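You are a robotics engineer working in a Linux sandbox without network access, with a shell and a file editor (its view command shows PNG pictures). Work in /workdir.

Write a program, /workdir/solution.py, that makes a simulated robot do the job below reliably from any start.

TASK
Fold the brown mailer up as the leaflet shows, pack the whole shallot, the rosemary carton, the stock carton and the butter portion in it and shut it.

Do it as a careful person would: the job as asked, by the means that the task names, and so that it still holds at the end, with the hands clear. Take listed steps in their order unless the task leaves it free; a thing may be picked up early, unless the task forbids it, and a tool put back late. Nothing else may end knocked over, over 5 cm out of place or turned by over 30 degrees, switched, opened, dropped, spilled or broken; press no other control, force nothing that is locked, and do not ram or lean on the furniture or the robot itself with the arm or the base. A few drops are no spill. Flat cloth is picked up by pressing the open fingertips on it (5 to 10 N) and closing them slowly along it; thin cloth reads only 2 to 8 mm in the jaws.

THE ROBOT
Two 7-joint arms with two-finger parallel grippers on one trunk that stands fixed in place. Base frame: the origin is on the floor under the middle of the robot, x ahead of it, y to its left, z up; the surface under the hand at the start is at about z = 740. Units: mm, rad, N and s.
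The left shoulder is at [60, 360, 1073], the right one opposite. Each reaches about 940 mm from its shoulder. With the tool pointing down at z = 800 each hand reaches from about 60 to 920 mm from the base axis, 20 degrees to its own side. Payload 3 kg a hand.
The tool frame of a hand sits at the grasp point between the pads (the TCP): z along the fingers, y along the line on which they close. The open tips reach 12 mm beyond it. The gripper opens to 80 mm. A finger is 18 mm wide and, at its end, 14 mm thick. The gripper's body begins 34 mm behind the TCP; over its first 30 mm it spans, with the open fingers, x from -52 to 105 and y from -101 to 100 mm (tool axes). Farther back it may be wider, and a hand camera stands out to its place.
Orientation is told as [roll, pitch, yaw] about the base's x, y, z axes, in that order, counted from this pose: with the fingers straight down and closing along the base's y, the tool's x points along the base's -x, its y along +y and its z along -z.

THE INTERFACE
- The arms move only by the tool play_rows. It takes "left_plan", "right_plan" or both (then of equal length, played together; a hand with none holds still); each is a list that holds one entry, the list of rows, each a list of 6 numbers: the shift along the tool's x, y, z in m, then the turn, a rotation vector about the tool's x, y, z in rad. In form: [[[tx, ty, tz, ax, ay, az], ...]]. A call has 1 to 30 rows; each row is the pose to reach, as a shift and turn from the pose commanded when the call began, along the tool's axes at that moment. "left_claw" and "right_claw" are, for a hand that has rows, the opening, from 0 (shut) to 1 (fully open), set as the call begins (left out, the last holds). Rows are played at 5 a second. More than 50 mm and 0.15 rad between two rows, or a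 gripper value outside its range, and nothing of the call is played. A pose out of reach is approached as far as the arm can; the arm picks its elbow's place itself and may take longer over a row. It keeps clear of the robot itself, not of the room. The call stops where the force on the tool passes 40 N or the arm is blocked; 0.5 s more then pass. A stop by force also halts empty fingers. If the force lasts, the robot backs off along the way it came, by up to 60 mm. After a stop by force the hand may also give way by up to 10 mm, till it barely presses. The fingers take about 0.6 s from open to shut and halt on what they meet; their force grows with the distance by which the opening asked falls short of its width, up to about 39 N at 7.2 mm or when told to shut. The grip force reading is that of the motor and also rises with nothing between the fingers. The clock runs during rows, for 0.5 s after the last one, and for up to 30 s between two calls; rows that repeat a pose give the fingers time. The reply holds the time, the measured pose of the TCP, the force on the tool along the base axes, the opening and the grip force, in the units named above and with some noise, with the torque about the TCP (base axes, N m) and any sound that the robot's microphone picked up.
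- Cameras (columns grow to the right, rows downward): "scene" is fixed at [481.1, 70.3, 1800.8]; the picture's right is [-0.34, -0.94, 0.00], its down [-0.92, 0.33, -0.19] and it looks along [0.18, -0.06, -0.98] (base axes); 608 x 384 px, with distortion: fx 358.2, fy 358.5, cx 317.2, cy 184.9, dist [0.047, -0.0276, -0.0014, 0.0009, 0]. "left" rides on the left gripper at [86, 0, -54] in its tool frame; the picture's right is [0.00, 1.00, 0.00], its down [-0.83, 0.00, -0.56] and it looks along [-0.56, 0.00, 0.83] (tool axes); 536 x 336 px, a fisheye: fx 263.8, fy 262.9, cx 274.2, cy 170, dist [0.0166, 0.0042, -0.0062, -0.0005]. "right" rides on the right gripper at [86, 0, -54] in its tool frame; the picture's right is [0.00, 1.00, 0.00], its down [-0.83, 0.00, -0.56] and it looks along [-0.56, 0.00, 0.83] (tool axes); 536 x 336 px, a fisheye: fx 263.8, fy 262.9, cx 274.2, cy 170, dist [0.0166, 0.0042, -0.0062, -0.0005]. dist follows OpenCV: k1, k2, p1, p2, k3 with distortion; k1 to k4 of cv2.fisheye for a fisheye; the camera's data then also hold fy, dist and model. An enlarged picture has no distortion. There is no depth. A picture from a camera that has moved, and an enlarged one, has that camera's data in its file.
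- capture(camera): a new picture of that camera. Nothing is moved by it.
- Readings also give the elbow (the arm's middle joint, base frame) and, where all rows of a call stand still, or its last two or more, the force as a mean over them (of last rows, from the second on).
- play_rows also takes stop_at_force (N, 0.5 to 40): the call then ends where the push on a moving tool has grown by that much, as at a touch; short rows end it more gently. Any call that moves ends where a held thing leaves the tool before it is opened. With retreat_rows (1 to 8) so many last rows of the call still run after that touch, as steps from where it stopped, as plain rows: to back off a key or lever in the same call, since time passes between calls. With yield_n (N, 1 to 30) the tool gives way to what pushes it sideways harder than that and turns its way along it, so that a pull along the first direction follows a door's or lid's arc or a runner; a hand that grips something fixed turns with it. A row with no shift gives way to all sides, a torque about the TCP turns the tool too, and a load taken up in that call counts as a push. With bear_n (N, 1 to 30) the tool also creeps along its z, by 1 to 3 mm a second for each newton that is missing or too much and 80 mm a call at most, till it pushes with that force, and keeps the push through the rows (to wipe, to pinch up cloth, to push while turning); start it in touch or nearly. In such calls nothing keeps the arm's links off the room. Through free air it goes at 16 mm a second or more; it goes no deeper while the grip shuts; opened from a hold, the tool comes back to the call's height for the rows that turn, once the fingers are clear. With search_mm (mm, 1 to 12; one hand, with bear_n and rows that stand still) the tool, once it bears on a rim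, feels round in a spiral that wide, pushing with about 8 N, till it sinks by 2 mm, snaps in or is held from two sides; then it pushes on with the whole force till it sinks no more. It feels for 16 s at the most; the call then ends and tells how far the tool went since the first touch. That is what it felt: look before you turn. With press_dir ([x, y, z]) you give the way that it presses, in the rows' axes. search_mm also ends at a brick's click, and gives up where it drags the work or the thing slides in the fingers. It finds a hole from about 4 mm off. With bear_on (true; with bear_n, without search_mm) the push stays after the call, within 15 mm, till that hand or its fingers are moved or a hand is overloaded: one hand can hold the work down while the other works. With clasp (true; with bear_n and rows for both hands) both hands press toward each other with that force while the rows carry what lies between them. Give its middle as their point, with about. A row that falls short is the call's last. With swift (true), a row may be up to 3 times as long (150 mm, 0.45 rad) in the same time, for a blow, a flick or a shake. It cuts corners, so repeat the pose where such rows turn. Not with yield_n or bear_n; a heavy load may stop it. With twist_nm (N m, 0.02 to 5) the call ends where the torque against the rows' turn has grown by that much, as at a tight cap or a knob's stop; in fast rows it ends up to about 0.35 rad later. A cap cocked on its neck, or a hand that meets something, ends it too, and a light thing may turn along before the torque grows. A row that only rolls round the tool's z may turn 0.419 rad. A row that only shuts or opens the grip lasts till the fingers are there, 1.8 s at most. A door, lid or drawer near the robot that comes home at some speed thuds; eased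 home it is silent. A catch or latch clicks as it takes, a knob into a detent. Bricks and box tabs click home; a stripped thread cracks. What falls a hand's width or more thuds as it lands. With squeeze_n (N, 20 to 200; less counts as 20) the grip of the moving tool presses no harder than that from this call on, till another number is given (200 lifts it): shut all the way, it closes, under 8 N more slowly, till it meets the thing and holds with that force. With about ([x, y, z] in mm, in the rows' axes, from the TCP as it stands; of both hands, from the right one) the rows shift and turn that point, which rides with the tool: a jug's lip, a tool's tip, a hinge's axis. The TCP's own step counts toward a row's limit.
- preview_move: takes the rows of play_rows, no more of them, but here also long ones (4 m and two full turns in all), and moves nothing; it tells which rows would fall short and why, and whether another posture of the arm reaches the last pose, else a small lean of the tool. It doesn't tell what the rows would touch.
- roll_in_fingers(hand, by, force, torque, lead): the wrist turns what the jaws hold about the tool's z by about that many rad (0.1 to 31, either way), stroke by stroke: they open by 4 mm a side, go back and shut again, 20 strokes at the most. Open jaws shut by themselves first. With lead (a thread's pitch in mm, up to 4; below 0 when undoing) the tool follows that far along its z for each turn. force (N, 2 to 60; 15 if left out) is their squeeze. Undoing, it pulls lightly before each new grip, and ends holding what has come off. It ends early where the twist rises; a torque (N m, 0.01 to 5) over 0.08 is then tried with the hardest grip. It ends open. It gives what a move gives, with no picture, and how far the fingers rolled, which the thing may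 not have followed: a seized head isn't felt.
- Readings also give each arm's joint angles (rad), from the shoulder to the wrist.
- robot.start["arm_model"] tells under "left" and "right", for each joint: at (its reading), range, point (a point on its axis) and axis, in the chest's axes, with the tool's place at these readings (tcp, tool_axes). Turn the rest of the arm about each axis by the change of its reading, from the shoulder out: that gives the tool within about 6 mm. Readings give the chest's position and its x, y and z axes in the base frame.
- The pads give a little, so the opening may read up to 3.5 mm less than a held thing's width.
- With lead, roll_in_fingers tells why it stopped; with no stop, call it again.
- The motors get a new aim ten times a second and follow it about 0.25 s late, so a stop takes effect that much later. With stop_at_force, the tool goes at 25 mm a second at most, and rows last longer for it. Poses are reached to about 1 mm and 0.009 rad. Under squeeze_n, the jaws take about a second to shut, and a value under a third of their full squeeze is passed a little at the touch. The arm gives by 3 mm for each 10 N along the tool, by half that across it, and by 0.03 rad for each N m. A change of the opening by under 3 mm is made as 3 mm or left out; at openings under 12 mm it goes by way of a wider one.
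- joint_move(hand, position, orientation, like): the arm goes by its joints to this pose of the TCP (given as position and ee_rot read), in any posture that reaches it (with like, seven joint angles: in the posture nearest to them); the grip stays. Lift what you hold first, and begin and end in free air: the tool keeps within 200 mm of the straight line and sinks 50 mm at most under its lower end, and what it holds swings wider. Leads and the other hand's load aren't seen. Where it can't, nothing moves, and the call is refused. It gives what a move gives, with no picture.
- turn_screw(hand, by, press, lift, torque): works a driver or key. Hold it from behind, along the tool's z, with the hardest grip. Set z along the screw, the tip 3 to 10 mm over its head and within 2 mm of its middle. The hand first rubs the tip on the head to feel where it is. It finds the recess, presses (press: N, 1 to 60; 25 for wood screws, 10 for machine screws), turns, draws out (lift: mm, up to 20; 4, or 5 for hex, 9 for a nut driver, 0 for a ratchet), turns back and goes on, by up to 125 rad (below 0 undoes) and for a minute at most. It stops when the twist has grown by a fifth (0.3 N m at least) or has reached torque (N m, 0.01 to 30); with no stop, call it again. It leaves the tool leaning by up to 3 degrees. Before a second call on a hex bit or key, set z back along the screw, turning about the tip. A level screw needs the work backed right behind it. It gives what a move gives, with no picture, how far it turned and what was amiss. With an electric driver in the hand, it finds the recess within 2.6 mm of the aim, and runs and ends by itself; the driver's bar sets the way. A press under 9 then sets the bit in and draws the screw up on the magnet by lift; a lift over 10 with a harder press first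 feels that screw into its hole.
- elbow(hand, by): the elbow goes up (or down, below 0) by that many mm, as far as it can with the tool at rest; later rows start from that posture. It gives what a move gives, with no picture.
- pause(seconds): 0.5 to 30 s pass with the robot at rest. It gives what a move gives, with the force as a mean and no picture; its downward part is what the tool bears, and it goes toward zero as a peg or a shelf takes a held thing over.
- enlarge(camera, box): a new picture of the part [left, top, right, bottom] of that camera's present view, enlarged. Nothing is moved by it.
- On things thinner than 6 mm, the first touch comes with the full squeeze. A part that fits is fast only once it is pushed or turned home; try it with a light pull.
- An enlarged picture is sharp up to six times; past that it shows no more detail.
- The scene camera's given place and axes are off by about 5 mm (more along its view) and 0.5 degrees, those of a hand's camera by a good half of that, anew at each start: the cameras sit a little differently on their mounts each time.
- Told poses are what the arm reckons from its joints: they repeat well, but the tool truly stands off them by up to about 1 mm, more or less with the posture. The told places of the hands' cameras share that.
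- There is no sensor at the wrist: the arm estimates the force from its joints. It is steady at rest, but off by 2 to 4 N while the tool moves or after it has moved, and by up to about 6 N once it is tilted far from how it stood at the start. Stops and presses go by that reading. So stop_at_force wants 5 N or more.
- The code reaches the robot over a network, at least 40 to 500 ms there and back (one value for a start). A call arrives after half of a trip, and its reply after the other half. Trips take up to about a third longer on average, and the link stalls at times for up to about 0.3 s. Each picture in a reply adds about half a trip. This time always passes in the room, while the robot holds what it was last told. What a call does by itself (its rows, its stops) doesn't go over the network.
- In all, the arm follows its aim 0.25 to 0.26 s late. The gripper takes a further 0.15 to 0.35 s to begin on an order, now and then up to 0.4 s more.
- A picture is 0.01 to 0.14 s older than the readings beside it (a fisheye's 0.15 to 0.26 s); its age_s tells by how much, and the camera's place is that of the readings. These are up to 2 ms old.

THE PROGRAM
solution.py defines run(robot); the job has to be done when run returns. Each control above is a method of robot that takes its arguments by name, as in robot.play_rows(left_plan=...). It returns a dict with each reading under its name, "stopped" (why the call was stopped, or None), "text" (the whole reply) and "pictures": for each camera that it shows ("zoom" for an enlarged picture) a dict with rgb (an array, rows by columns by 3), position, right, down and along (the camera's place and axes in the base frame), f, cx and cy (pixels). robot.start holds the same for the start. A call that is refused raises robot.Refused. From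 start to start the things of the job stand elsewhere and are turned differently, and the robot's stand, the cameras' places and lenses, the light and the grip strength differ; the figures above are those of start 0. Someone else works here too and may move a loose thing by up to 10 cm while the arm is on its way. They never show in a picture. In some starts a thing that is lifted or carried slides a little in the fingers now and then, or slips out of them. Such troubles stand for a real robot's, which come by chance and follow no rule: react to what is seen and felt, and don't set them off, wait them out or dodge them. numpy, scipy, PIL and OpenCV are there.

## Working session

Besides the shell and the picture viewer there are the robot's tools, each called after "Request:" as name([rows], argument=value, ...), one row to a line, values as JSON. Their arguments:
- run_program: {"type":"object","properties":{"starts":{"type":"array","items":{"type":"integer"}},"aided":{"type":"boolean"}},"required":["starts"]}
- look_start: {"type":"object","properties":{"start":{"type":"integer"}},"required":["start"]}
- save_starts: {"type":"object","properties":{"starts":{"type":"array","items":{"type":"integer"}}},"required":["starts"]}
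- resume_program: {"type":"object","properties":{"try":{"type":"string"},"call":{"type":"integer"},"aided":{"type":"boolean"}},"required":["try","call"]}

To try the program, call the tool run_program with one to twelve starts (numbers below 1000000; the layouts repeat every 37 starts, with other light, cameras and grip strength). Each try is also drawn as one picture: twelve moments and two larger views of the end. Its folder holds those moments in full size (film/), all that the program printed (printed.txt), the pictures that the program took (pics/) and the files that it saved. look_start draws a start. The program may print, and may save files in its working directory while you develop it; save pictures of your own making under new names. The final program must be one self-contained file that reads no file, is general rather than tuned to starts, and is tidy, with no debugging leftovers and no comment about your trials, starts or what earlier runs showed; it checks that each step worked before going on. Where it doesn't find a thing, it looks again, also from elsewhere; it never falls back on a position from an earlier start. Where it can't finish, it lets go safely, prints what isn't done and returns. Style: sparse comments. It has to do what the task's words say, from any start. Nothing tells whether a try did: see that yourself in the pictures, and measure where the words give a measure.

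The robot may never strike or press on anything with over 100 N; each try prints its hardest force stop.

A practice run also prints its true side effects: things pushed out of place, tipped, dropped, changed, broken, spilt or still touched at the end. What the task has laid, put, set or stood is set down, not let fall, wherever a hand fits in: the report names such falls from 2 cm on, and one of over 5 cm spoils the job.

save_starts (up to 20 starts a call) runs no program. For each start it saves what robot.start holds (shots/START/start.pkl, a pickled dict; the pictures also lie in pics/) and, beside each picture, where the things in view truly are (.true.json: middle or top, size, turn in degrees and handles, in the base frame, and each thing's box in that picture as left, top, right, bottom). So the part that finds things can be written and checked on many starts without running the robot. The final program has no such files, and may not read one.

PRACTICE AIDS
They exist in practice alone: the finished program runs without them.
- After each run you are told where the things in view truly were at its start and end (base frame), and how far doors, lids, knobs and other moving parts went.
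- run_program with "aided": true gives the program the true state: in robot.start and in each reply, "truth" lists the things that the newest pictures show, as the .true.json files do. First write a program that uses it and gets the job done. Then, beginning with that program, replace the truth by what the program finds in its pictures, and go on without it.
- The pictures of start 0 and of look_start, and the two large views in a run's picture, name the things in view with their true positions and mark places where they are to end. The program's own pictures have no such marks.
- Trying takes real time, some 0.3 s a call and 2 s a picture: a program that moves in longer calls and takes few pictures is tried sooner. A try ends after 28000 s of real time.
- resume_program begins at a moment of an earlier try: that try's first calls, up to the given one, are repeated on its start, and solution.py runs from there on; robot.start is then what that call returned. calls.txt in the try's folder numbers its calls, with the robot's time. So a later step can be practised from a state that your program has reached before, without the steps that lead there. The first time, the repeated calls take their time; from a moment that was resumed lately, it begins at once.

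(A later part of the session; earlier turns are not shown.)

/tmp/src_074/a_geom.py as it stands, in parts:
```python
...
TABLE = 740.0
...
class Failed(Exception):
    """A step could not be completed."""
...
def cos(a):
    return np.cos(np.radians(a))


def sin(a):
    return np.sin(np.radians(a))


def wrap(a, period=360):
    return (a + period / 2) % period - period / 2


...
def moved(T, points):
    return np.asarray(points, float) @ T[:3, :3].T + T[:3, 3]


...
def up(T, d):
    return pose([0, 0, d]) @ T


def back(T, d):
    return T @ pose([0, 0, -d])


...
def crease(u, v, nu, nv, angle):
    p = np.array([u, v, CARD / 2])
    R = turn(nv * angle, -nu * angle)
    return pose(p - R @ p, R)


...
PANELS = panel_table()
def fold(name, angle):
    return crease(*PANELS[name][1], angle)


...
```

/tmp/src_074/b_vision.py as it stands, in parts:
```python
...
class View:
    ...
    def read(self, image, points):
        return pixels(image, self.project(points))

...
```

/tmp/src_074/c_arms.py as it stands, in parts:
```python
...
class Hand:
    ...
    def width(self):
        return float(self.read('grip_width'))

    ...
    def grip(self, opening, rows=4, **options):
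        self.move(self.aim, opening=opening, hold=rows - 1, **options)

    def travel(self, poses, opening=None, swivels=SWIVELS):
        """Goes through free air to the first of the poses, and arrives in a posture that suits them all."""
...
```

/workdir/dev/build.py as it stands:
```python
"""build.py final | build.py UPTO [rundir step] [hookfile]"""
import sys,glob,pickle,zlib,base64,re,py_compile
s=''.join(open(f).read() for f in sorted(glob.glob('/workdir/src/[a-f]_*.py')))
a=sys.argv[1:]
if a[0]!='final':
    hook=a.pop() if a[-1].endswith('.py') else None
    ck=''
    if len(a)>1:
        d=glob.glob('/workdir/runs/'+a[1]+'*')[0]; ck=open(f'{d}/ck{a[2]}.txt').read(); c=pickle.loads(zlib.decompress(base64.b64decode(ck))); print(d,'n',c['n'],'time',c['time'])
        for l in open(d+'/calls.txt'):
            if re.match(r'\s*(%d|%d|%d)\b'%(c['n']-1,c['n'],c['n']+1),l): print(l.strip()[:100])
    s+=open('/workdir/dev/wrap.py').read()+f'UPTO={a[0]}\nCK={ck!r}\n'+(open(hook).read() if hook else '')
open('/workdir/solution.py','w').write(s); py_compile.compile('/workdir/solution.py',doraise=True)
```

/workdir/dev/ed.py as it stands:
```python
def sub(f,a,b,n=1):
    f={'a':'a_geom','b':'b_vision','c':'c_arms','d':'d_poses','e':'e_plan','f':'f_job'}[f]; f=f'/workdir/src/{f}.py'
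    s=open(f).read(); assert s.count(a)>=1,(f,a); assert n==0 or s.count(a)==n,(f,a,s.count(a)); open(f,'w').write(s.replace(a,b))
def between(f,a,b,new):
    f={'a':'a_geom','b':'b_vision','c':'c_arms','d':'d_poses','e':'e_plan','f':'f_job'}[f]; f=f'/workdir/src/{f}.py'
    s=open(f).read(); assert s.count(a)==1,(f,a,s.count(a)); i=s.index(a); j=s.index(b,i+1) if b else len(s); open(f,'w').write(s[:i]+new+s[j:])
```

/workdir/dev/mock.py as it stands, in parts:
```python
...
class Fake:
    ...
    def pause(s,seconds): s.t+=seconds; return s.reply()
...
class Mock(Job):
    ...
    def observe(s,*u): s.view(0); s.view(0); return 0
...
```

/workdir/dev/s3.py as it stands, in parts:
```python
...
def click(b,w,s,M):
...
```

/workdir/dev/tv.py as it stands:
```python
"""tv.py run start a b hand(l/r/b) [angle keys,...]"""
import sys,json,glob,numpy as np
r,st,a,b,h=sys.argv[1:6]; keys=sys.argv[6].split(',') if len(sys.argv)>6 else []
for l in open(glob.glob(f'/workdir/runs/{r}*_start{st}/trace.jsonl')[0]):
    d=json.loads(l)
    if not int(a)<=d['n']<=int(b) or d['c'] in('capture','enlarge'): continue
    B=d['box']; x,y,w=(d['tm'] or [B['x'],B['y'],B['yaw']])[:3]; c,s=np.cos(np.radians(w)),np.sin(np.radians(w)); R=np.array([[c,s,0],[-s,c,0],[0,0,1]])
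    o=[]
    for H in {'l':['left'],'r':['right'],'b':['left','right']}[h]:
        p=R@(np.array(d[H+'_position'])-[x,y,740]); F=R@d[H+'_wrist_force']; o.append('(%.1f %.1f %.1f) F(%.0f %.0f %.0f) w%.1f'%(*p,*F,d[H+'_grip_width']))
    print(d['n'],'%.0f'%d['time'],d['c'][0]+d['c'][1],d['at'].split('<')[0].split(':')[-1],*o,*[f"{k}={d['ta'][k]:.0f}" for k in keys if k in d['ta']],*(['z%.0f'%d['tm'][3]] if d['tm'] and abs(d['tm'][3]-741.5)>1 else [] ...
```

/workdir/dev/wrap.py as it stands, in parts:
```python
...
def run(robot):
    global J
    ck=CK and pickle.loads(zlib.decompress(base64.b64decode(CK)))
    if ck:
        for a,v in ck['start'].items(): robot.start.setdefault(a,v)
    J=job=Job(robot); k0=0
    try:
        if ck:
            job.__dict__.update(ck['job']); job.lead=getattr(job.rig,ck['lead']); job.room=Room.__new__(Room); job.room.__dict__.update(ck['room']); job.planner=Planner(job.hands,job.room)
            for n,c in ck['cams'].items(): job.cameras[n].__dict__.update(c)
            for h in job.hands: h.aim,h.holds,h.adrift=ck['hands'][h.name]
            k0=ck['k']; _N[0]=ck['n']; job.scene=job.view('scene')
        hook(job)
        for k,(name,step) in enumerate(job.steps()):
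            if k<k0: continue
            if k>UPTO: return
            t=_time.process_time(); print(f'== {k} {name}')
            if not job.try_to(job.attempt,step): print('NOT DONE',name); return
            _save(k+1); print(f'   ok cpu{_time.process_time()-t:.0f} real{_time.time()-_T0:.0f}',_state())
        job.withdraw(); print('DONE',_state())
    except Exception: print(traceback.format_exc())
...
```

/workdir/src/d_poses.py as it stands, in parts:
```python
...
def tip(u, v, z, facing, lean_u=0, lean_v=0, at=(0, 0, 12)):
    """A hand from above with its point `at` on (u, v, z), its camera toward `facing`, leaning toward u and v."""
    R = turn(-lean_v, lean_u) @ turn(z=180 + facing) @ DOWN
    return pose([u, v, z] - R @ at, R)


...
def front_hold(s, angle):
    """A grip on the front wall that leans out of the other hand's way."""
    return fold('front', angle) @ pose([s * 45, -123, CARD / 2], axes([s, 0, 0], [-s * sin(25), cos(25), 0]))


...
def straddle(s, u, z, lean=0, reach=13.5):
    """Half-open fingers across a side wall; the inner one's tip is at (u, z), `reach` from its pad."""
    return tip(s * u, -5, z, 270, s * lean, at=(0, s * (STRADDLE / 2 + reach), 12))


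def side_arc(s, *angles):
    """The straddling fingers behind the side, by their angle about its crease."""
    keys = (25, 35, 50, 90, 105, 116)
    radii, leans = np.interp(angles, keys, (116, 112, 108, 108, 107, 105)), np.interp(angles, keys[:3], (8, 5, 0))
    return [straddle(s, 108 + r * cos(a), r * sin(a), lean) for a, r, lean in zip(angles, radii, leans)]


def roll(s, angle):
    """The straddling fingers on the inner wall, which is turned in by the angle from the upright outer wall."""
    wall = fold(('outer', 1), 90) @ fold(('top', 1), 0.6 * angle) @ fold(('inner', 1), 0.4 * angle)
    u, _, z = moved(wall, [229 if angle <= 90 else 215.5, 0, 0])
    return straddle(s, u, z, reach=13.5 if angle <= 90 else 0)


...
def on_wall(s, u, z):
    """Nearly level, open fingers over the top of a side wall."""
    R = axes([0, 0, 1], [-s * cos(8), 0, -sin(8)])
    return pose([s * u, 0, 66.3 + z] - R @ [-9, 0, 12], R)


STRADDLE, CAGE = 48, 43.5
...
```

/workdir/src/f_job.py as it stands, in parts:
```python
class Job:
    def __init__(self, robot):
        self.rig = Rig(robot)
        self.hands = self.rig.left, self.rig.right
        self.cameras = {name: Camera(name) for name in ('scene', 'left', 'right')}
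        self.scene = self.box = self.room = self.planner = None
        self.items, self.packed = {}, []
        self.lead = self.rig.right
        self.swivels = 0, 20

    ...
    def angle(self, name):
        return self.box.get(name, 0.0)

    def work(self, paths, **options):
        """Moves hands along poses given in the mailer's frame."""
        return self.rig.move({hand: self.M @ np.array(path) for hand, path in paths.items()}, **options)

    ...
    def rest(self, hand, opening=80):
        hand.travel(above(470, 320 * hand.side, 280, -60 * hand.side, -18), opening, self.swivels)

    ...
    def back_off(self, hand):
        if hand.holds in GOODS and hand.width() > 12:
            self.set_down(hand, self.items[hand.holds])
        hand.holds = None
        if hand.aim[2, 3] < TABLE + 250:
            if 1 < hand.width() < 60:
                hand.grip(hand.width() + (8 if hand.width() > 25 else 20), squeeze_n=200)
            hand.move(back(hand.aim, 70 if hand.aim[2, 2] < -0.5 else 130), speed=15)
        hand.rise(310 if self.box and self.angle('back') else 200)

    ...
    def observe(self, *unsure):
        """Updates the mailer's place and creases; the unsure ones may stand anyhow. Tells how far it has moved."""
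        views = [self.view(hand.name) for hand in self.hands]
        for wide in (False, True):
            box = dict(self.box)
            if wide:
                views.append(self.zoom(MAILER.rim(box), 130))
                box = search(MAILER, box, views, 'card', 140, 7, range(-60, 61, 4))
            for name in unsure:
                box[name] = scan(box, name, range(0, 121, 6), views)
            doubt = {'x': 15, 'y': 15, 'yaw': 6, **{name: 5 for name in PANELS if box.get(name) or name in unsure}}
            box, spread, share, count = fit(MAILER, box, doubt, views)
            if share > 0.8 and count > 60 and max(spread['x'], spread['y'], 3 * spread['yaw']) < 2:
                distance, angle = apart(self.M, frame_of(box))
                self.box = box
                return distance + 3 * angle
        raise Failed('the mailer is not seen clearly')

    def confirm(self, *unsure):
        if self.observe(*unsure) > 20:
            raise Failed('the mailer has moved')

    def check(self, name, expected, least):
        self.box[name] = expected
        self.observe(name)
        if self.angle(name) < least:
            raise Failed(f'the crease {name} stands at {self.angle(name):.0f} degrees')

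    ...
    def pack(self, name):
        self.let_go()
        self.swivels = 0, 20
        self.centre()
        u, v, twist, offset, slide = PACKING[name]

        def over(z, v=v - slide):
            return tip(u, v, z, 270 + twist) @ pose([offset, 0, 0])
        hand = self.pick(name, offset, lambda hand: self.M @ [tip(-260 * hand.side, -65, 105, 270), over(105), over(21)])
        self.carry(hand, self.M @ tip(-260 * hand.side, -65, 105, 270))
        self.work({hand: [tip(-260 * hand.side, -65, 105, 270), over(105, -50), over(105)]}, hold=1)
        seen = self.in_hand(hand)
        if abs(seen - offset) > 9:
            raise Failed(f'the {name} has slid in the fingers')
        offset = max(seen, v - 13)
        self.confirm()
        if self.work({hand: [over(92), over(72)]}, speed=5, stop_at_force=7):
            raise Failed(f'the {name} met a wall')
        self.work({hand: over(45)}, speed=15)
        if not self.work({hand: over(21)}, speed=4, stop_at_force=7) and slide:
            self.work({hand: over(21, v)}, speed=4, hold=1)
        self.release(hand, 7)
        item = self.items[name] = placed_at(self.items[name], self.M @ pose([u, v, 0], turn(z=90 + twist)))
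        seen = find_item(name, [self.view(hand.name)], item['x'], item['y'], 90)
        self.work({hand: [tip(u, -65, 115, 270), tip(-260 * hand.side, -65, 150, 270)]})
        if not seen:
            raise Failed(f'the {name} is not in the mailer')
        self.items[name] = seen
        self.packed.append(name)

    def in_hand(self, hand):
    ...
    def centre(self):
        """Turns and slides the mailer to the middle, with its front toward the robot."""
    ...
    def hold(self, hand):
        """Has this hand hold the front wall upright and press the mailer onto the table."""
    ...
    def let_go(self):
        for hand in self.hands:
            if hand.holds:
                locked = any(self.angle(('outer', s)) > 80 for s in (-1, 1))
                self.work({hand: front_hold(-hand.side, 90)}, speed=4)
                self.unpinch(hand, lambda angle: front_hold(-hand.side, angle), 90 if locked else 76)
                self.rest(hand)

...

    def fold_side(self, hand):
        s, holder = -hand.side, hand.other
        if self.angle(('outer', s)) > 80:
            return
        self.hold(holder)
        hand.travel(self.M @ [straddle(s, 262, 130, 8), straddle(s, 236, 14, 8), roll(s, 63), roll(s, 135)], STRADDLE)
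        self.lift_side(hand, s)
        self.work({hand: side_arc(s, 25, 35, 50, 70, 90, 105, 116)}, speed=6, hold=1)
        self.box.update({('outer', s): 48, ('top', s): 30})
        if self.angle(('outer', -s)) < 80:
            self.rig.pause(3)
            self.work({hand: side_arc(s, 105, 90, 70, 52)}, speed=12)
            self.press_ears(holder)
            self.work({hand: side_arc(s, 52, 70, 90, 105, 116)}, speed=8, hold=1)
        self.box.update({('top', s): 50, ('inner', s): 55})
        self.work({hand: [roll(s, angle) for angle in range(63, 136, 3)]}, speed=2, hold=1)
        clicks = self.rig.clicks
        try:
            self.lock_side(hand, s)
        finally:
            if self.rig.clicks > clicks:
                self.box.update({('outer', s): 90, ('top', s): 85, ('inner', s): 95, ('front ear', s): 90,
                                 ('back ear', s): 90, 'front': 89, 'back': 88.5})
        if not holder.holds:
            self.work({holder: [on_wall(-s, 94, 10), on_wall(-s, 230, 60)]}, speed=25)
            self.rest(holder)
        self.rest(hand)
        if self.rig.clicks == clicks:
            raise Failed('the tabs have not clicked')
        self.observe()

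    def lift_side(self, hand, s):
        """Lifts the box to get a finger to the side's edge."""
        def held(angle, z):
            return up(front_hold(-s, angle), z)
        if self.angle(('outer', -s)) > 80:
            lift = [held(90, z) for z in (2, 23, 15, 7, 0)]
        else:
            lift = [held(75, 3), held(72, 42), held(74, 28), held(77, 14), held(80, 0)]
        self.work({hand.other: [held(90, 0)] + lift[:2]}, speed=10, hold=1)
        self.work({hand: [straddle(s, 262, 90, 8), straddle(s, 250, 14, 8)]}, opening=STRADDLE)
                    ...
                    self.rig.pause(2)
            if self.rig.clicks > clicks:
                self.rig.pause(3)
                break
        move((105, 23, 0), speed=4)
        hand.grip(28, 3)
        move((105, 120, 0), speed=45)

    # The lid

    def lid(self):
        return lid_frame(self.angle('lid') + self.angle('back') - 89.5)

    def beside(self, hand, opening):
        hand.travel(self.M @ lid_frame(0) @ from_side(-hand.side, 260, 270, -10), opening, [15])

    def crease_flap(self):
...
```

```bash
cd /workdir; cut -c1-200 runs/076_start14/log.txt | head -24; python3 dev/tv.py 076 14 330 420 b back,front,Lo,Lt,Li,Ro,Rt,Ri | sed 's/Lo=0 //; s/L[ti]=-0 //g' | cut -c1-160
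```

```text
[323 664] == 7 roll and lock a side wall
[345 708]   obs confirm:1227<press_ears:1613 sh0.97 n179 sp0.5 (489 -0 -91) err(0.4 0.0 0.2) front=75 back=70 Lfe=82/79 Lbe=76 Rfe=83/80 Rbe=79/83 Ro=47/46 Rt=32/30 Ri=0/4
[369 758]   ! move:1622<lock_side:1646<fold_side:1580 heard: click, click / stops so far: 5, the hardest at 40 N
[386 784]   obs fold_side:1591 sh1.00 n469 sp0.3 (490 -1 -91) err(0.5 0.1 -0.1) front=88 back=89 Lfe=81/78 Lbe=76 Rfe=90 Rbe=84 Ro=86/90 Rt=83/81 Ri=96
[386 784]    ok cpu1 real780 (490 -1 -91) err(0.5 0.1 -0.1) front=88 back=89 Lfe=81/78 Lbe=76 Rfe=90 Rbe=84 Ro=86/90 Rt=83/81 Ri=96
[386 784] == 8 roll and lock a side wall
[393 792]   obs confirm:1227<pinch:1423 sh0.99 n389 sp0.3 (490 -0 -91) err(-0.2 -0.0 0.3) front=89/90 back=89/89 Lfe=79 Lbe=79 Rfe=90/90 Rbe=85/90 Ro=87/90 Rt=81/81 Ri=96/98
[400 800]   obs confirm:1227<hold:1533 sh1.00 n245 sp0.3 (490 0 -91) err(-0.3 0.1 -0.1) front=89/90 back=89/89 Lfe=80/78 Lbe=80 Rfe=90/90 Rbe=85/90 Ro=88/90 Rt=81/81 Ri=96/98
[412 834]   ! move:1622<lock_side:1625<fold_side:1580 stops so far: 6, the hardest at 40 N / stopped in row 2 (left hand): the force on the tool passed its limit at 40 N (the readings are from after t
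[412 834] Trouble: stopped in row 2 (left hand): the force on the tool passed its limit at 40 N (the readings are from after the stop); the commanded pose is now the measured one
[424 855]   obs 1826 sh0.85 n416 sp0.4 (490 0 -91) err(-0.2 0.2 0.1) front=89 back=89 Lfe=80/73 Lbe=80 Lo=43 Lt=47/26 Li=52/1 Rfe=84 Rbe=83 Ro=84/90 Rt=79/81 Ri=97
[429 859]   obs confirm:1227<pinch:1423 sh0.82 n309 sp0.4 (490 1 -91) err(-0.6 0.2 0.3) front=89/90 back=89/89 Lfe=80 Lbe=80 Lo=45 Lt=54 Li=58 Rfe=85/90 Rbe=85/90 Ro=87/90 Rt=76/81 Ri=97/98
[437 867]   obs confirm:1227<hold:1533 sh0.74 n316 sp0.3 (490 1 -91) err(-0.1 0.2 -0.2) front=90/90 back=89/89 Lfe=80/73 Lbe=80 Lo=45 Lt=54 Li=58 Rfe=85/90 Rbe=85/90 Ro=87/90 Rt=76/81 Ri=97/98
[437 867] Trouble: the mailer is not seen clearly
[446 877]   obs 1826 sh0.85 n658 sp0.3 (490 1 -91) err(0.3 -0.2 0.4) front=89 back=89 Lfe=80/73 Lbe=80 Lo=41 Lt=48/26 Li=53/1 Rfe=85 Rbe=85 Ro=90/90 Rt=73/81 Ri=97
[451 882]   obs confirm:1227<pinch:1423 sh0.86 n338 sp0.4 (489 1 -90) err(-0.4 -0.5 0.3) front=90/90 back=89/89 Lfe=80 Lbe=80 Lo=44 Lt=54 Li=59 Rfe=85/90 Rbe=85/90 Ro=88/90 Rt=71/81 Ri=98/98
[459 890]   obs confirm:1227<hold:1533 sh0.74 n320 sp0.3 (489 1 -90) err(-0.4 -0.6 0.1) front=90/90 back=89/89 Lfe=80/73 Lbe=80 Lo=44 Lt=54 Li=59 Rfe=85/90 Rbe=85/90 Ro=88/90 Rt=71/81 Ri=98/98
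[459 890] Trouble: the mailer is not seen clearly
[467 900]   obs 1826 sh0.81 n411 sp0.4 (490 1 -91) err(0.1 -0.2 -0.5) front=89 back=89 Lfe=80/73 Lbe=80 Lo=44 Lt=54/26 Li=59/1 Rfe=83 Rbe=83 Ro=85/90 Rt=71/81 Ri=99
[472 905]   obs confirm:1227<pinch:1423 sh0.86 n348 sp0.4 (489 1 -90) err(-0.5 -0.8 0.2) front=89/90 back=89/89 Lfe=80 Lbe=80 Lo=43 Lt=55 Li=59 Rfe=85/90 Rbe=85/90 Ro=87/90 Rt=70/81 Ri=99/98
[480 912]   obs confirm:1227<hold:1533 sh0.79 n329 sp0.3 (489 1 -90) err(0.0 1.2 -0.3) front=90/90 back=89/89 Lfe=80/73 Lbe=80 Lo=43 Lt=55 Li=59 Rfe=85/90 Rbe=85/90 Ro=87/90 Rt=70/81 Ri=99/98
[480 912] Trouble: the mailer is not seen clearly
[486 922] Trouble: the mailer is not seen clearly
[486 922] NOT DONE roll and lock a side wall
330 678 pl 1606 (-46.7 -69.8 54.6) F(-13 -5 19) w2.8 (266.8 -2.7 37.6) F(9 2 1) w47.1 back=70 front=90 Ro=1 Rt=17 Ri=15  
331 685 pl 1569 (-46.4 -70.5 54.7) F(-4 -3 18) w2.8 (133.7 -4.7 118.0) F(2 3 0) w48.0 front=90 Ro=66 Rt=54 Ri=12  
332 687 pl 1569 (-46.8 -70.4 54.7) F(-3 -3 18) w2.8 (98.4 -5.1 107.1) F(1 1 1) w48.0 front=90 Ro=86 Rt=54 Ri=13  
333 691 pa 1572 (-46.7 -70.4 54.7) F(-3 -2 18) w2.8 (98.4 -5.1 106.9) F(1 2 1) w48.0 front=90 Ro=86 Rt=54 Ri=13  
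334 694 pl 1573 (-46.8 -70.5 54.6) F(-3 -3 19) w2.8 (211.2 -5.3 97.2) F(-0 -0 1) w48.0 front=90 Ro=46 Rt=30 Ri=4  
335 695 pl 1539 (-46.3 -70.2 55.6) F(0 -2 2) w2.8 (210.4 -4.9 97.3) F(1 0 -0) w48.0 front=90 Ro=47 Rt=30 Ri=4  
336 696 pl 1433 (-46.9 -82.5 53.9) F(-0 -4 2) w2.8 (211.0 -6.8 97.2) F(0 0 -0) w48.0 front=76 Ro=47 Rt=30 Ri=4  
337 698 pl 1435 (-46.4 -83.2 53.8) F(0 -3 2) w25.7 (210.9 -6.2 97.2) F(1 0 0) w48.0 front=75 Ro=47 Rt=30 Ri=4  
338 699 pl 1436 (-79.7 -100.3 140.0) F(0 -3 1) w25.7 (211.2 -6.7 97.1) F(1 -1 0) w48.0 front=75 Ro=46 Rt=30 Ri=4  
339 701 pl 1141 (-319.8 -23.8 280.0) F(3 -3 1) w80.0 (211.6 -5.9 97.1) F(0 -1 -2) w48.0 back=70 front=75 Ro=46 Rt=30 Ri=4  
340 703 jo 1612 (-297.5 -17.8 266.6) F(-0 -3 2) w80.0 (212.3 -5.9 97.0) F(1 -0 -1) w48.0 back=70 front=75 Ro=46 Rt=29 Ri=4  
341 704 jo 1612 (-275.2 -13.0 223.5) F(-1 -2 2) w80.0 (212.3 -5.9 97.2) F(1 -0 0) w48.0 back=70 front=75 Ro=46 Rt=29 Ri=4  
342 706 jo 1612 (-230.7 -1.2 136.5) F(-1 -2 2) w80.0 (212.0 -5.6 97.2) F(0 0 0) w48.0 Ro=46 Rt=30 Ri=4  
343 708 pl 1612 (-230.5 -1.2 136.6) F(-1 -2 2) w80.0 (212.1 -5.6 97.1) F(0 1 -0) w48.0 Ro=46 Rt=30 Ri=4  
346 709 pl 1614 (-103.9 -0.1 83.7) F(0 -1 2) w80.0 (212.6 -5.6 97.2) F(2 0 -1) w48.0 Ro=46 Rt=29 Ri=4  
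347 711 pl 1616 (-104.1 -0.0 77.3) F(-0 -2 5) w80.0 (212.5 -5.7 97.2) F(2 0 -1) w48.0 Ro=46 Rt=29 Ri=4  
348 712 pl 1616 (-104.3 0.0 76.6) F(-1 -3 10) w73.8 (212.5 -5.9 97.2) F(2 0 -1) w48.0 Ro=46 Rt=29 Ri=4  
349 713 pl 1616 (-104.4 0.0 75.5) F(-2 -4 16) w67.3 (212.5 -5.8 97.5) F(2 0 -1) w48.0 Ro=46 Rt=29 Ri=4  
350 714 pl 1616 (-104.2 0.6 74.8) F(-2 -3 18) w61.4 (212.5 -5.8 97.5) F(2 0 -1) w48.0 Ro=46 Rt=29 Ri=4  
351 715 pl 1616 (-103.7 0.3 73.4) F(-2 -4 19) w55.5 (212.5 -5.8 97.5) F(2 0 -1) w48.0 Ro=46 Rt=29 Ri=4  
352 717 pl 1616 (-103.3 0.3 71.5) F(-3 -4 22) w48.4 (212.6 -5.8 97.6) F(2 0 -1) w48.0 Ro=46 Rt=29 Ri=4  
353 718 pl 1616 (-103.7 0.1 70.0) F(-3 -3 23) w43.1 (212.6 -5.8 97.6) F(1 0 -1) w48.0 Ro=46 Rt=29 Ri=4  
354 719 pl 1617 (-103.5 0.4 69.8) F(-5 -4 32) w42.8 (212.5 -5.9 97.7) F(2 0 -1) w48.0 Ro=46 Rt=29 Ri=4  
355 724 pl 1575 (-103.5 -0.0 69.8) F(-3 -3 32) w42.5 (100.1 -5.1 106.4) F(2 -1 1) w48.0 Ro=90 Rt=50 Ri=10  
356 730 pl 1577 (-103.5 -0.4 69.4) F(-3 -1 31) w42.5 (90.1 -4.9 72.6) F(-0 0 3) w48.0 Ro=90 Rt=87 Ri=12  
357 735 pl 1577 (-103.5 -0.4 69.4) F(-3 -2 31) w42.5 (97.8 -4.7 53.6) F(-1 -0 2) w48.0 Ro=89 Rt=98 Ri=32  
358 737 pl 1622 (-103.5 -0.4 69.4) F(-3 -2 31) w42.8 (101.9 -4.6 46.4) F(-1 -0 4) w36.3 Ro=89 Rt=98 Ri=51  
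359 739 pl 1622 (-103.4 -0.4 69.4) F(-2 -2 31) w42.8 (102.3 -4.5 43.3) F(-2 -0 4) w26.7 Ro=89 Rt=98 Ri=61  
360 740 pl 1622 (-105.4 -0.5 69.1) F(-2 -2 30) w42.8 (100.2 -4.8 42.8) F(-2 -1 8) w20.5 Ro=89 Rt=97 Ri=64  
361 742 pl 1622 (-105.5 -0.5 69.0) F(-3 -3 30) w42.8 (98.9 -4.6 40.8) F(3 -1 0) w24.2 Ro=90 Rt=96 Ri=65  
362 744 pl 1635 (-102.4 -0.3 68.9) F(-3 -1 30) w43.4 (104.8 -4.9 41.4) F(10 -0 4) w10.2 Lo=1 Ro=90 Rt=74 Ri=106  
363 749 pl 1622 (-102.2 -0.1 68.8) F(-2 -1 29) w43.1 (105.4 -5.1 41.6) F(-9 2 0) w11.2 Lo=1 Ro=90 Rt=60 Ri=120  
364 750 pl 1622 (-102.1 -0.1 68.7) F(-2 -1 29) w42.8 (105.2 -4.9 41.2) F(-1 0 4) w9.0 Lo=1 Ro=90 Rt=75 Ri=106  
365 752 pl 1639 (-102.0 0.0 68.7) F(-3 -1 29) w42.8 (105.3 -5.2 41.5) F(1 -1 -0) w13.9 Lo=1 Ro=90 Rt=75 Ri=104  
366 753 pl 1622 (-102.0 0.0 68.7) F(-3 -1 29) w42.8 (106.5 -5.1 36.9) F(-0 1 -0) w13.9 Lo=1 Ro=90 Rt=75 Ri=104  
367 755 pl 1641 (-102.6 -0.1 68.6) F(-2 -1 28) w43.1 (105.6 -5.6 36.9) F(-2 0 -1) w9.3 Lo=1 Ro=90 Rt=75 Ri=105  
368 756 pl 1622 (-102.6 -0.1 68.6) F(-2 -1 27) w43.1 (105.6 -5.6 36.8) F(2 -3 10) w9.3 Lo=1 Ro=90 Rt=76 Ri=104  
369 758 pl 1622 (-102.6 -0.1 68.6) F(-2 -1 27) w43.1 (105.4 -5.6 36.5) F(2 -4 13) w9.3 Lo=1 Ro=90 Rt=80 Ri=100 click 
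370 759 pl 1622 (-102.6 -0.1 68.6) F(-2 -1 27) w42.8 (105.6 -5.2 35.0) F(3 -3 15) w9.3 Lo=1 Ro=90 Rt=80 Ri=100  
371 760 pl 1622 (-102.6 -0.1 68.6) F(-2 -1 27) w43.1 (105.5 -5.1 34.1) F(3 -4 15) w9.3 Lo=1 Ro=90 Rt=81 Ri=100  
372 761 pl 1622 (-102.6 -0.1 68.6) F(-2 -1 27) w42.8 (105.5 -4.7 32.6) F(3 -3 16) w9.3 Lo=1 Ro=90 Rt=81 Ri=99  
373 762 pl 1622 (-102.7 -0.1 68.6) F(-2 -1 27) w43.1 (105.5 -4.7 32.6) F(3 -3 18) w9.3 Lo=1 Ro=90 Rt=81 Ri=99  
374 764 pl 1622 (-102.7 -0.1 68.5) F(-2 -0 26) w43.1 (105.5 -4.6 32.6) F(4 -4 23) w9.3 Lo=1 Ro=90 Rt=81 Ri=99  
375 767 pa 1653 (-102.7 -0.1 68.5) F(-2 -1 27) w43.1 (105.5 -4.5 32.5) F(4 -4 23) w9.3 Lo=1 Ro=90 Rt=81 Ri=99  
376 768 pl 1622 (-103.4 -0.2 68.4) F(-3 -1 27) w43.1 (105.0 -4.2 34.3) F(-3 1 -2) w9.3 Lo=1 Ro=90 Rt=81 Ri=99  
377 770 pl 1656 (-102.9 -0.2 68.5) F(-2 -1 27) w43.1 (105.2 -4.5 34.5) F(1 -1 -2) w28.5 Lo=1 Ro=90 Rt=81 Ri=98  
378 771 pl 1622 (-102.9 -0.2 68.5) F(-2 -1 26) w42.8 (105.4 -5.0 131.6) F(0 -2 -0) w28.5 Lo=1 Ro=90 Rt=81 Ri=98  
379 773 pl 1586 (-240.7 -2.1 137.2) F(0 -3 1) w44.3 (105.1 -5.2 131.7) F(1 -0 -0) w28.5 Ro=90 Rt=81 Ri=98  
380 775 jo 1141 (-280.5 -15.5 223.5) F(-0 -3 2) w44.3 (105.0 -5.0 131.6) F(-0 0 -0) w28.5 back=89 front=90 Ro=90 Rt=81 Ri=98  
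381 777 jo 1141 (-320.2 -28.0 279.8) F(1 -2 2) w44.3 (104.9 -5.0 131.6) F(-0 0 -0) w28.5 back=89 front=90 Ro=90 Rt=81 Ri=98  
382 778 pl 1141 (-320.2 -27.9 279.7) F(1 -2 2) w80.0 (105.0 -4.9 131.6) F(0 0 -0) w28.5 back=89 front=90 Ro=90 Rt=81 Ri=98  
383 782 jo 1141 (-320.0 -26.2 279.7) F(1 -2 2) w80.0 (320.3 -13.2 279.3) F(-1 1 -1) w28.5 Ro=90 Rt=81  
384 784 pl 1141 (-320.1 -26.3 279.7) F(1 -2 2) w80.0 (320.3 -13.2 279.4) F(-1 0 -1) w80.0 Ro=90 Rt=81  
387 785 pl 1141 (-320.1 -26.3 279.7) F(1 -2 2) w80.0 (320.3 -13.2 279.4) F(-1 0 -1) w80.0 Ro=90 Rt=81  
388 787 jo 1421 (-320.2 -28.0 279.5) F(0 -2 1) w80.0 (199.8 -42.4 239.8) F(1 2 0) w80.0 front=90 Ro=90 Rt=81 Ri=98  
389 790 jo 1421 (-320.2 -27.7 279.5) F(-0 -3 1) w80.0 (79.6 -72.7 169.9) F(0 1 1) w80.0 back=89 front=90 Ro=90 Rt=81 Ri=98  
390 791 pl 1421 (-320.0 -27.7 279.6) F(-0 -3 1) w80.0 (79.7 -72.9 169.6) F(0 0 1) w31.6 back=89 front=90 Ro=90 Rt=81 Ri=98  
391 792 pl 1422 (-320.0 -27.8 279.6) F(1 -1 1) w80.0 (80.0 -73.0 139.7) F(-2 1 -0) w31.6 back=89 front=90 Ro=90 Rt=81 Ri=98  
394 794 pl 1425 (-320.2 -27.9 279.7) F(0 -2 4) w80.0 (62.3 -70.0 91.4) F(-1 1 0) w31.6 back=89 front=90 Ro=90 Rt=81 Ri=98  
395 795 pl 1426 (-320.0 -27.7 279.6) F(2 -1 3) w80.0 (45.2 -69.7 55.5) F(-0 0 1) w31.6 back=89 front=90 Ro=90 Rt=81 Ri=98  
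396 797 pl 1427 (-319.7 -24.1 279.6) F(2 -1 3) w80.0 (45.1 -69.1 55.5) F(1 -0 2) w2.8 back=89 front=90 Ro=90 Rt=81 Ri=98  
397 798 pl 1531 (-320.8 -25.1 279.5) F(2 -1 3) w80.0 (45.0 -68.6 55.8) F(-1 1 1) w2.8 back=89 front=90 Ro=90 Rt=81 Ri=98  
398 800 pl 1532 (-319.8 -25.4 279.7) F(2 -1 3) w80.0 (45.0 -68.6 55.4) F(-0 -1 19) w2.8 back=89 front=90 Ro=90 Rt=81 Ri=98  
401 803 pl 1567 (-301.3 -4.1 136.3) F(1 -2 1) w48.0 (45.0 -68.6 55.4) F(-0 -1 20) w2.8 back=89 front=90 Ro=90 Rt=81 Ri=98  
402 804 pl 1601 (-300.9 -5.1 136.1) F(1 -2 1) w48.0 (45.2 -68.4 78.2) F(-0 -1 -2) w2.8 back=89 front=90 Ro=90 Rt=81 Ri=98 z764  
403 806 pl 1602 (-289.2 -3.5 20.9) F(2 -2 2) w48.0 (44.9 -68.3 78.3) F(-1 1 -1) w2.8 back=89 front=90 Ro=90 Rt=81 Ri=98 z764  
404 808 pl 1603 (-276.7 -3.1 20.7) F(-2 -0 1) w47.7 (44.6 -68.6 78.0) F(2 -0 -1) w2.8 back=89 front=90 Lo=1 Ro=90 Rt=81 Ri=98 z763  
405 810 pl 1604 (-268.7 -3.6 37.2) F(-8 -2 4) w47.4 (44.9 -68.6 55.9) F(6 -2 3) w2.8 back=89 front=90 Lo=7 Lt=11 Li=11 Ro=90 Rt=81 Ri=98  
406 811 pl 1606 (-268.5 -4.1 37.4) F(-8 -1 4) w47.1 (45.2 -68.4 55.4) F(9 -1 18) w2.8 back=89 front=90 Lo=6 Lt=12 Li=11 Ro=90 Rt=81 Ri=98  
407 818 pl 1569 (-135.4 -6.5 118.1) F(0 -2 2) w48.0 (45.4 -69.0 55.3) F(5 -0 17) w2.8 front=90 Lo=3 Li=1 Ro=90 Rt=81 Ri=98  
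408 820 pl 1569 (-99.9 -6.3 106.3) F(-1 -1 2) w48.0 (45.2 -69.0 55.3) F(4 -0 17) w2.8 front=90 Lo=3 Lt=26 Ro=90 Rt=81 Ri=98  
409 827 pl 1577 (-90.2 -6.3 71.3) F(1 -3 2) w48.0 (45.1 -69.0 55.3) F(4 -0 17) w2.8 front=90 Lo=3 Lt=26 Ro=90 Rt=81 Ri=98  
410 831 pl 1577 (-97.2 -3.9 60.1) F(0 -2 19) w48.0 (45.2 -67.9 55.3) F(2 5 17) w2.8 front=91 Lo=3 Lt=26 Ro=90 Rt=81 Ri=98  
411 833 pl 1622 (-100.2 -2.2 59.1) F(-0 -2 33) w36.0 (45.2 -68.0 55.3) F(1 5 17) w2.8 front=91 Lo=3 Lt=26 Ro=90 Rt=81 Ri=98  
412 834 pl 1622 (-100.1 2.7 58.1) F(1 -0 3) w26.0 (45.2 -68.1 55.4) F(0 0 -0) w2.8 front=91 Lo=3 Lt=26 Ro=90 Rt=81 Ri=98  STOP
413 836 pl 1159 (-100.7 1.9 57.3) F(1 -2 3) w34.1 (45.0 -68.5 55.4) F(0 0 -0) w2.8 front=91 Lo=3 Lt=26 Ro=90 Rt=81 Ri=98  
414 838 pl 1160 (-100.5 0.1 127.4) F(0 -3 2) w34.1 (44.9 -68.5 55.4) F(1 -0 -0) w2.8 front=90 Ro=90 Rt=81 Ri=98  
415 840 pl 1161 (-102.1 -0.5 309.9) F(-0 -3 3) w34.1 (44.9 -68.5 55.3) F(0 0 0) w2.8 back=89 front=90 Ro=90 Rt=81 Ri=98  
416 841 pl 1159 (-101.8 -0.3 309.7) F(-0 -3 2) w34.1 (44.9 -68.5 55.3) F(0 0 0) w22.9 back=89 front=90 Ro=90 Rt=81 Ri=98  
417 843 pl 1160 (-101.9 -0.2 309.6) F(0 -2 2) w34.1 (74.5 -67.9 118.2) F(-1 0 -2) w22.9 back=89 front=90 Ro=90 Rt=81 Ri=98  
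418 844 pl 1161 (-101.8 -0.4 309.6) F(0 -3 1) w34.1 (74.7 -68.7 309.9) F(-1 1 -2) w22.9 front=90 Rt=81 Ri=98  
419 847 jo 1141 (-101.8 -0.4 309.6) F(-1 -3 2) w34.1 (319.8 -15.5 280.0) F(0 1 -0) w22.9 back=89 front=90 Li=1 Rt=81  
420 850 pl 1141 (-101.8 -0.4 309.6) F(-1 -2 2) w34.1 (319.8 -15.5 280.0) F(0 2 -0) w79.7 back=89 front=90 Li=1 Rt=81  
```

```bash
cd /workdir; cat > /tmp/e.py <<'E'
import sys; sys.path.insert(0,'dev')
from ed import *
between('d',"def side_arc(s, *angles):","def roll(s, angle):",'''def side_arc(s, *angles):
    """The straddling fingers behind the side, by their angle about its crease."""
    radii = np.interp(angles, (25, 35, 50, 90, 116), (114, 110, 107, 108, 105))
    leans = np.interp(angles, (35, 50, 90), (24, 18, 0))
    return [straddle(s, 108 + r * cos(a), r * sin(a), lean) for a, r, lean in zip(angles, radii, leans)]


''')
between('f',"    def fold_side(self, hand):","    # The lid",
'''    def fold_side(self, hand):
        s, holder = -hand.side, hand.other
        outer, top, inner = [(part, s) for part in ('outer', 'top', 'inner')]
        if s in self.locked:
            return
        if self.angle(outer):
            self.observe(outer, top, inner)
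        self.centre()
        if self.angle(outer) < 35 and self.angle(inner) < 25:
            self.raise_side(hand, s)
        if self.locked:
            self.hold(holder)
        else:
            self.press_ears(holder)
        if hand.aim[2, 3] > TABLE + 150:
            hand.travel(self.M @ [straddle(s, 230, 150, 18), roll(s, 63), roll(s, 135)], STRADDLE)
        if self.angle(inner) < 25:
            self.work({hand: side_arc(s, 52, 70, 90, 105, 116)}, speed=10, hold=1)
            path = [roll(s, angle) for angle in range(63, 136, 3)]
        else:
            path = [fold(outer, angle) @ roll(s, 130) for angle in np.linspace(max(self.angle(outer), 50) - 90, 0, 12)]
            self.work({hand: back(path[0], 60)})
        self.box.update({top: 50, inner: 50})
        self.work({hand: path}, speed=2, hold=1)
        self.lock_side(hand, s)
        if not holder.holds:
            self.work({holder: [on_wall(-s, 94, 10), on_wall(-s, 230, 60)]}, speed=25)
            self.rest(holder)
        self.rest(hand)
        self.observe()

    def raise_side(self, hand, s):
        """Creases a side by swinging it up, and lets it spring back."""
        outer, top, inner = [(part, s) for part in ('outer', 'top', 'inner')]
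        self.hold(hand.other)
        hand.travel(self.M @ [straddle(s, 262, 130, 8), straddle(s, 236, 14, 8), *side_arc(s, 25, 116), roll(s, 135)],
                    STRADDLE)
        u, _, z = moved(np.linalg.multi_dot([fold(part, self.angle(part)) for part in (outer, top, inner)]), [s * 239, 0, 0])
        if z < 24:
            self.lift_side(hand, s)
        else:
            self.work({hand: [straddle(s, s * u + 20, z + 40, 8), straddle(s, s * u + 10, z - 11, 8),
                              straddle(s, s * u - 4, z - 9, 12)]}, speed=12)
        self.box.update({outer: 47, top: 30})
        self.work({hand: side_arc(s, 25, 35, 50, 70, 90, 105, 116)}, speed=6, hold=6)
        self.work({hand: side_arc(s, 105, 90, 70, 52)}, speed=15, hold=1)
        self.check(outer, 47, 35)

    def lift_side(self, hand, s):
        """Lifts the box to get a finger to the side's edge."""
        def held(angle, z):
            return up(front_hold(-s, angle), z)
        if self.locked:
            lift = [held(90, z) for z in (2, 23, 15, 7, 0)]
        else:
            lift = [held(75, 3), held(72, 42), held(74, 28), held(77, 14), held(80, 0)]
        self.work({hand.other: [held(90, 0)] + lift[:2]}, speed=10, hold=1)
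        self.work({hand: [straddle(s, 262, 90, 8), straddle(s, 250, 14, 8)]}, opening=STRADDLE)
        self.work({hand: straddle(s, 236, 14, 8)}, speed=3, hold=1)
        self.work({hand: [straddle(s, *key) for key in ((234, 17, 10), (230, 22, 13), (223, 29, 18))],
                   hand.other: lift[2:]}, speed=4, spin=3, hold=1)
        self.work({hand.other: [held(90, 0), held(90, -7)]}, speed=3, hold=1)

    def press_ears(self, hand):
        """Holds the front and the back wall upright at once, by a finger on each one's ear."""
        s = -hand.side
        self.let_go()
        hand.travel(self.M @ [on_wall(s, 220, 60), on_wall(s, 94, -10)], 80, (0, 20))
        self.confirm()
        self.work({hand: [on_wall(s, 150, 14), on_wall(s, 94, 7)]})
        for z, opening in np.linspace((0, 80), (-9.5, 44), 7):
            self.work({hand: on_wall(s, 94, z)}, speed=2, opening=opening, hold=1)

    def lock_side(self, hand, s):
        """Squeezes the double wall together and presses it down until its tabs click."""
        def move(*points, **options):
            self.work({hand: [tip(s * u, -5, z, 270, s * lean) for u, z, lean in points]}, **{'speed': 2, **options})
        clicks = self.rig.clicks
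        try:
            for u, z, opening in ((102, 33, 36), (103, 30, 26), (104, 27, 18)):
                move((u, z, 0), opening=opening, hold=2)
            for _ in range(4):
                # The tabs catch on the floor: rocking the wall frees them.
                move((101, 28, -7), spin=2.3, opening=22, hold=1)
                hand.grip(0)
                if hand.width() > 13:
                    move((102, 28, 2), (104, 29, 11), spin=1.15, hold=3)
                move((105, 27, 0), spin=2.3, hold=1)
                if hand.width() > 13:
                    continue
                hand.grip(14, 2)
                move((105, 25, 0))
                hand.grip(6.5, 5)
                unloaded = hand.read('wrist_force')[2]
                for z in np.arange(21, 9, -1.5):
                    if self.rig.clicks < clicks + 2 and hand.read('wrist_force')[2] - unloaded < 24:
                        move((105, z, 0), hold=3)
                self.rig.pause(2 if self.rig.clicks > clicks + 1 else 8)
                move((105, 23, 0), speed=4)
                if self.rig.clicks > clicks:
                    break
            else:
                raise Failed('the tabs have not clicked')
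        finally:
            if self.rig.clicks > clicks:
                self.locked.append(s)
                self.box.update({('outer', s): 90, ('top', s): 81, ('inner', s): 99, ('front ear', s): 90,
                                 ('back ear', s): 90, 'front': 90, 'back': 89})
        hand.grip(28, 3)
        move((105, 120, 0), speed=45)

''')
sub('f',"self.items, self.packed = {}, []","self.items, self.locked = {}, []")
sub('f',"        self.packed.append(name)\n","")
sub('f',"                locked = any(self.angle(('outer', s)) > 80 for s in (-1, 1))\n","")
sub('f',"90 if locked else 76","90 if self.locked else 76")
sub('f',"""            if 1 < hand.width() < 60:
""","""            hand.move(up(hand.aim, 6), speed=3)
            if 1 < hand.width() < 60:
""")
sub('f',"doubt = {'x': 15, 'y': 15, 'yaw': 6, **{name: 5 for name in PANELS if box.get(name) or name in unsure}}",
"""loose = [name for name in PANELS if box.get(name) and not self.fixed(name)]
            doubt = {'x': 15, 'y': 15, 'yaw': 6, **dict.fromkeys([*loose, *unsure], 5)}""")
sub('f',"    def work(self, paths","""    def fixed(self, name):
        \"\"\"Whether a locked side wall holds this crease.\"\"\"
        return bool(self.locked) if name in ('front', 'back') else name[0] != 'wing' and name[1] in self.locked

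    def work(self, paths""")
s=open('dev/wrap.py').read()
s=s.replace("job.__dict__.update(ck['job']);","job.__dict__.update(ck['job']); job.locked=ck['job'].get('locked',[s for s in(-1,1) if job.angle(('outer',s))>80]);")
open('dev/wrap.py','w').write(s)
E
python3 /tmp/e.py && python3 dev/build.py 15 074_start14 7; (python3 dev/mock.py [14] 99 2>&1 | tail -7)
```

```text
/workdir/runs/074_start14 n 322 time 661.8
321 661.9 s capture
322 662.0 s capture
323 664.8 s joint_move
   front right -38 0
   raise the front wall t=215 n=76 sw=23 pics=13 {'hand': (9, '@raise_front:313')}
   drag left -1 -34 [480. 120.]
   drag right 1 -180 [485.   0.]
   fold in a front ear t=468 n=158 sw=37 pics=33 {'slack': (8, 'lq4@fold_ear:480')}
   roll and lock a side wall t=718 n=248 sw=51 pics=49 {'hand': (34, '@raise_side:534<fold_side:499')}
   roll and lock a side wall t=806 n=284 sw=53 pics=57 {'hand': (24, '@fold_side:513')}
```

Request:
resume_program(try="074_start14", call=322, aided=true)

```text
start 14: the program ran to its end; ended at 975 s after 195 calls; force stops 0; side effects: none; picture: runs/077_start14/film.png
truly, at the start (base frame, mm): brown mailer middle [524.0, 27.0, 742.0], turned -34.0 degrees; whole shallot middle [514.0, 466.0, 755.0], turned 119.0 degrees; brown mailer inside top [526.0, 30.0, 743.0], turned -34.0 degrees; rosemary carton middle [400.0, 329.0, 751.0], turned 86.0 degrees; stock carton middle [542.0, -242.0, 751.0], turned 177.0 degrees; butter portion middle [343.0, -152.0, 751.0], turned 111.0 degrees; brown mailer right front ear middle [580.0, -132.0, 742.0], turned to -0.0 degrees (shut 90.0, open 0.0); brown mailer front wall middle [467.0, -56.0, 742.0], turned to -0.0 degrees (shut 90.0, open 0.0); brown mailer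 right outer wall middle [639.0, -53.0, 742.0], turned to 0.0 degrees (shut 90.0, open 0.0); brown mailer right wall top middle [668.0, -72.0, 742.0], turned to -0.0 degrees (shut 90.0, open 0.0); brown mailer right inner wall middle [696.0, -92.0, 742.0], turned to -0.0 degrees (shut 90.0, open 0.0); brown mailer left lid wing middle [538.0, 261.0, 742.0], turned to 0.0 degrees (shut 90.0, open 0.0); brown mailer left back ear middle [468.0, 185.0, 742.0], turned to -0.0 degrees (shut 90.0, open 0.0); brown mailer right back ear middle [692.0, 31.0, 742.0], turned to -0.0 degrees (shut 90.0, open 0.0); brown mailer left inner wall middle [351.0, 145.0, 742.0], turned to -0.0 degrees (shut 90.0, open 0.0); brown mailer left wall top middle [380.0, 126.0, 742.0], turned to -0.0 degrees (shut 90.0, open 0.0)
truly, at the end (base frame, mm): brown mailer middle [494.0, -1.0, 741.0], turned -91.0 degrees; brown mailer inside top [498.0, -2.0, 743.0], turned -91.0 degrees; rosemary carton middle [440.0, 377.0, 751.0], turned 0.0 degrees; stock carton middle [500.0, -364.0, 751.0], turned 180.0 degrees; butter portion middle [608.0, -376.0, 751.0], turned -180.0 degrees; brown mailer right lid wing middle [564.0, -124.0, 874.0], turned to 0.2 degrees (shut 90.0, open 0.0); brown mailer left lid wing middle [570.0, 117.0, 874.0], turned to 0.2 degrees (shut 90.0, open 0.0); brown mailer left inner wall middle [499.0, 201.0, 769.0], turned to 1.9 degrees (shut 90.0, open 0.0); brown mailer right wall top middle [491.0, -107.0, 805.0], turned to 80.3 degrees (shut 90.0, open 0.0); rosemary seedling middle [455.0, -520.0, 791.0], turned -90.0 degrees; brown mailer left wall top middle [498.0, 172.0, 749.0], turned to 28.0 degrees (shut 90.0, open 0.0); purple basil seedling middle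 [550.0, -520.0, 791.0], turned -90.0 degrees; brown mailer right outer wall middle [491.0, -110.0, 773.0], turned to 89.6 degrees (shut 90.0, open 0.0); brown mailer left front ear middle [458.0, 110.0, 772.0], turned to 79.0 degrees (shut 90.0, open 0.0); golden thyme seedling middle [360.0, -520.0, 791.0], turned -90.0 degrees; brown mailer right inner wall middle [491.0, -103.0, 775.0], turned to 98.9 degrees (shut 90.0, open 0.0)
truly, parts that move: brown mailer right front ear turns from 90 (shut) to 0 (open) degrees: -0 at the start, -0 to 92.3 on the way, 89.6 at the end; brown mailer front wall turns from 90 (shut) to 0 (open) degrees: -0 at the start, -0 to 90.1 on the way, 89.7 at the end; brown mailer right outer wall turns from 90 (shut) to 0 (open) degrees: 0 at the start, 0 to 90.5 on the way, 89.6 at the end; brown mailer right wall top turns from 90 (shut) to 0 (open) degrees: -0 at the start, -0.3 to 98.1 on the way, 80.3 at the end; brown mailer right inner wall turns from 90 (shut) to 0 (open) degrees: -0 at the start, -0.1 to 120 on the way, 98.9 at the end; brown mailer left lid wing turns from 90 (shut) to 0 (open) degrees: 0 at the start, 0 to 0.2 on the way, 0.2 at the end; brown mailer left back ear turns from 90 (shut) to 0 (open) degrees: -0 at the start, -0 to 83.7 on the way, 81.1 at the end; brown mailer right back ear turns from 90 (shut) to 0 (open) degrees: -0 at the start, -0 to 100 on the way, 89.6 at the end
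```

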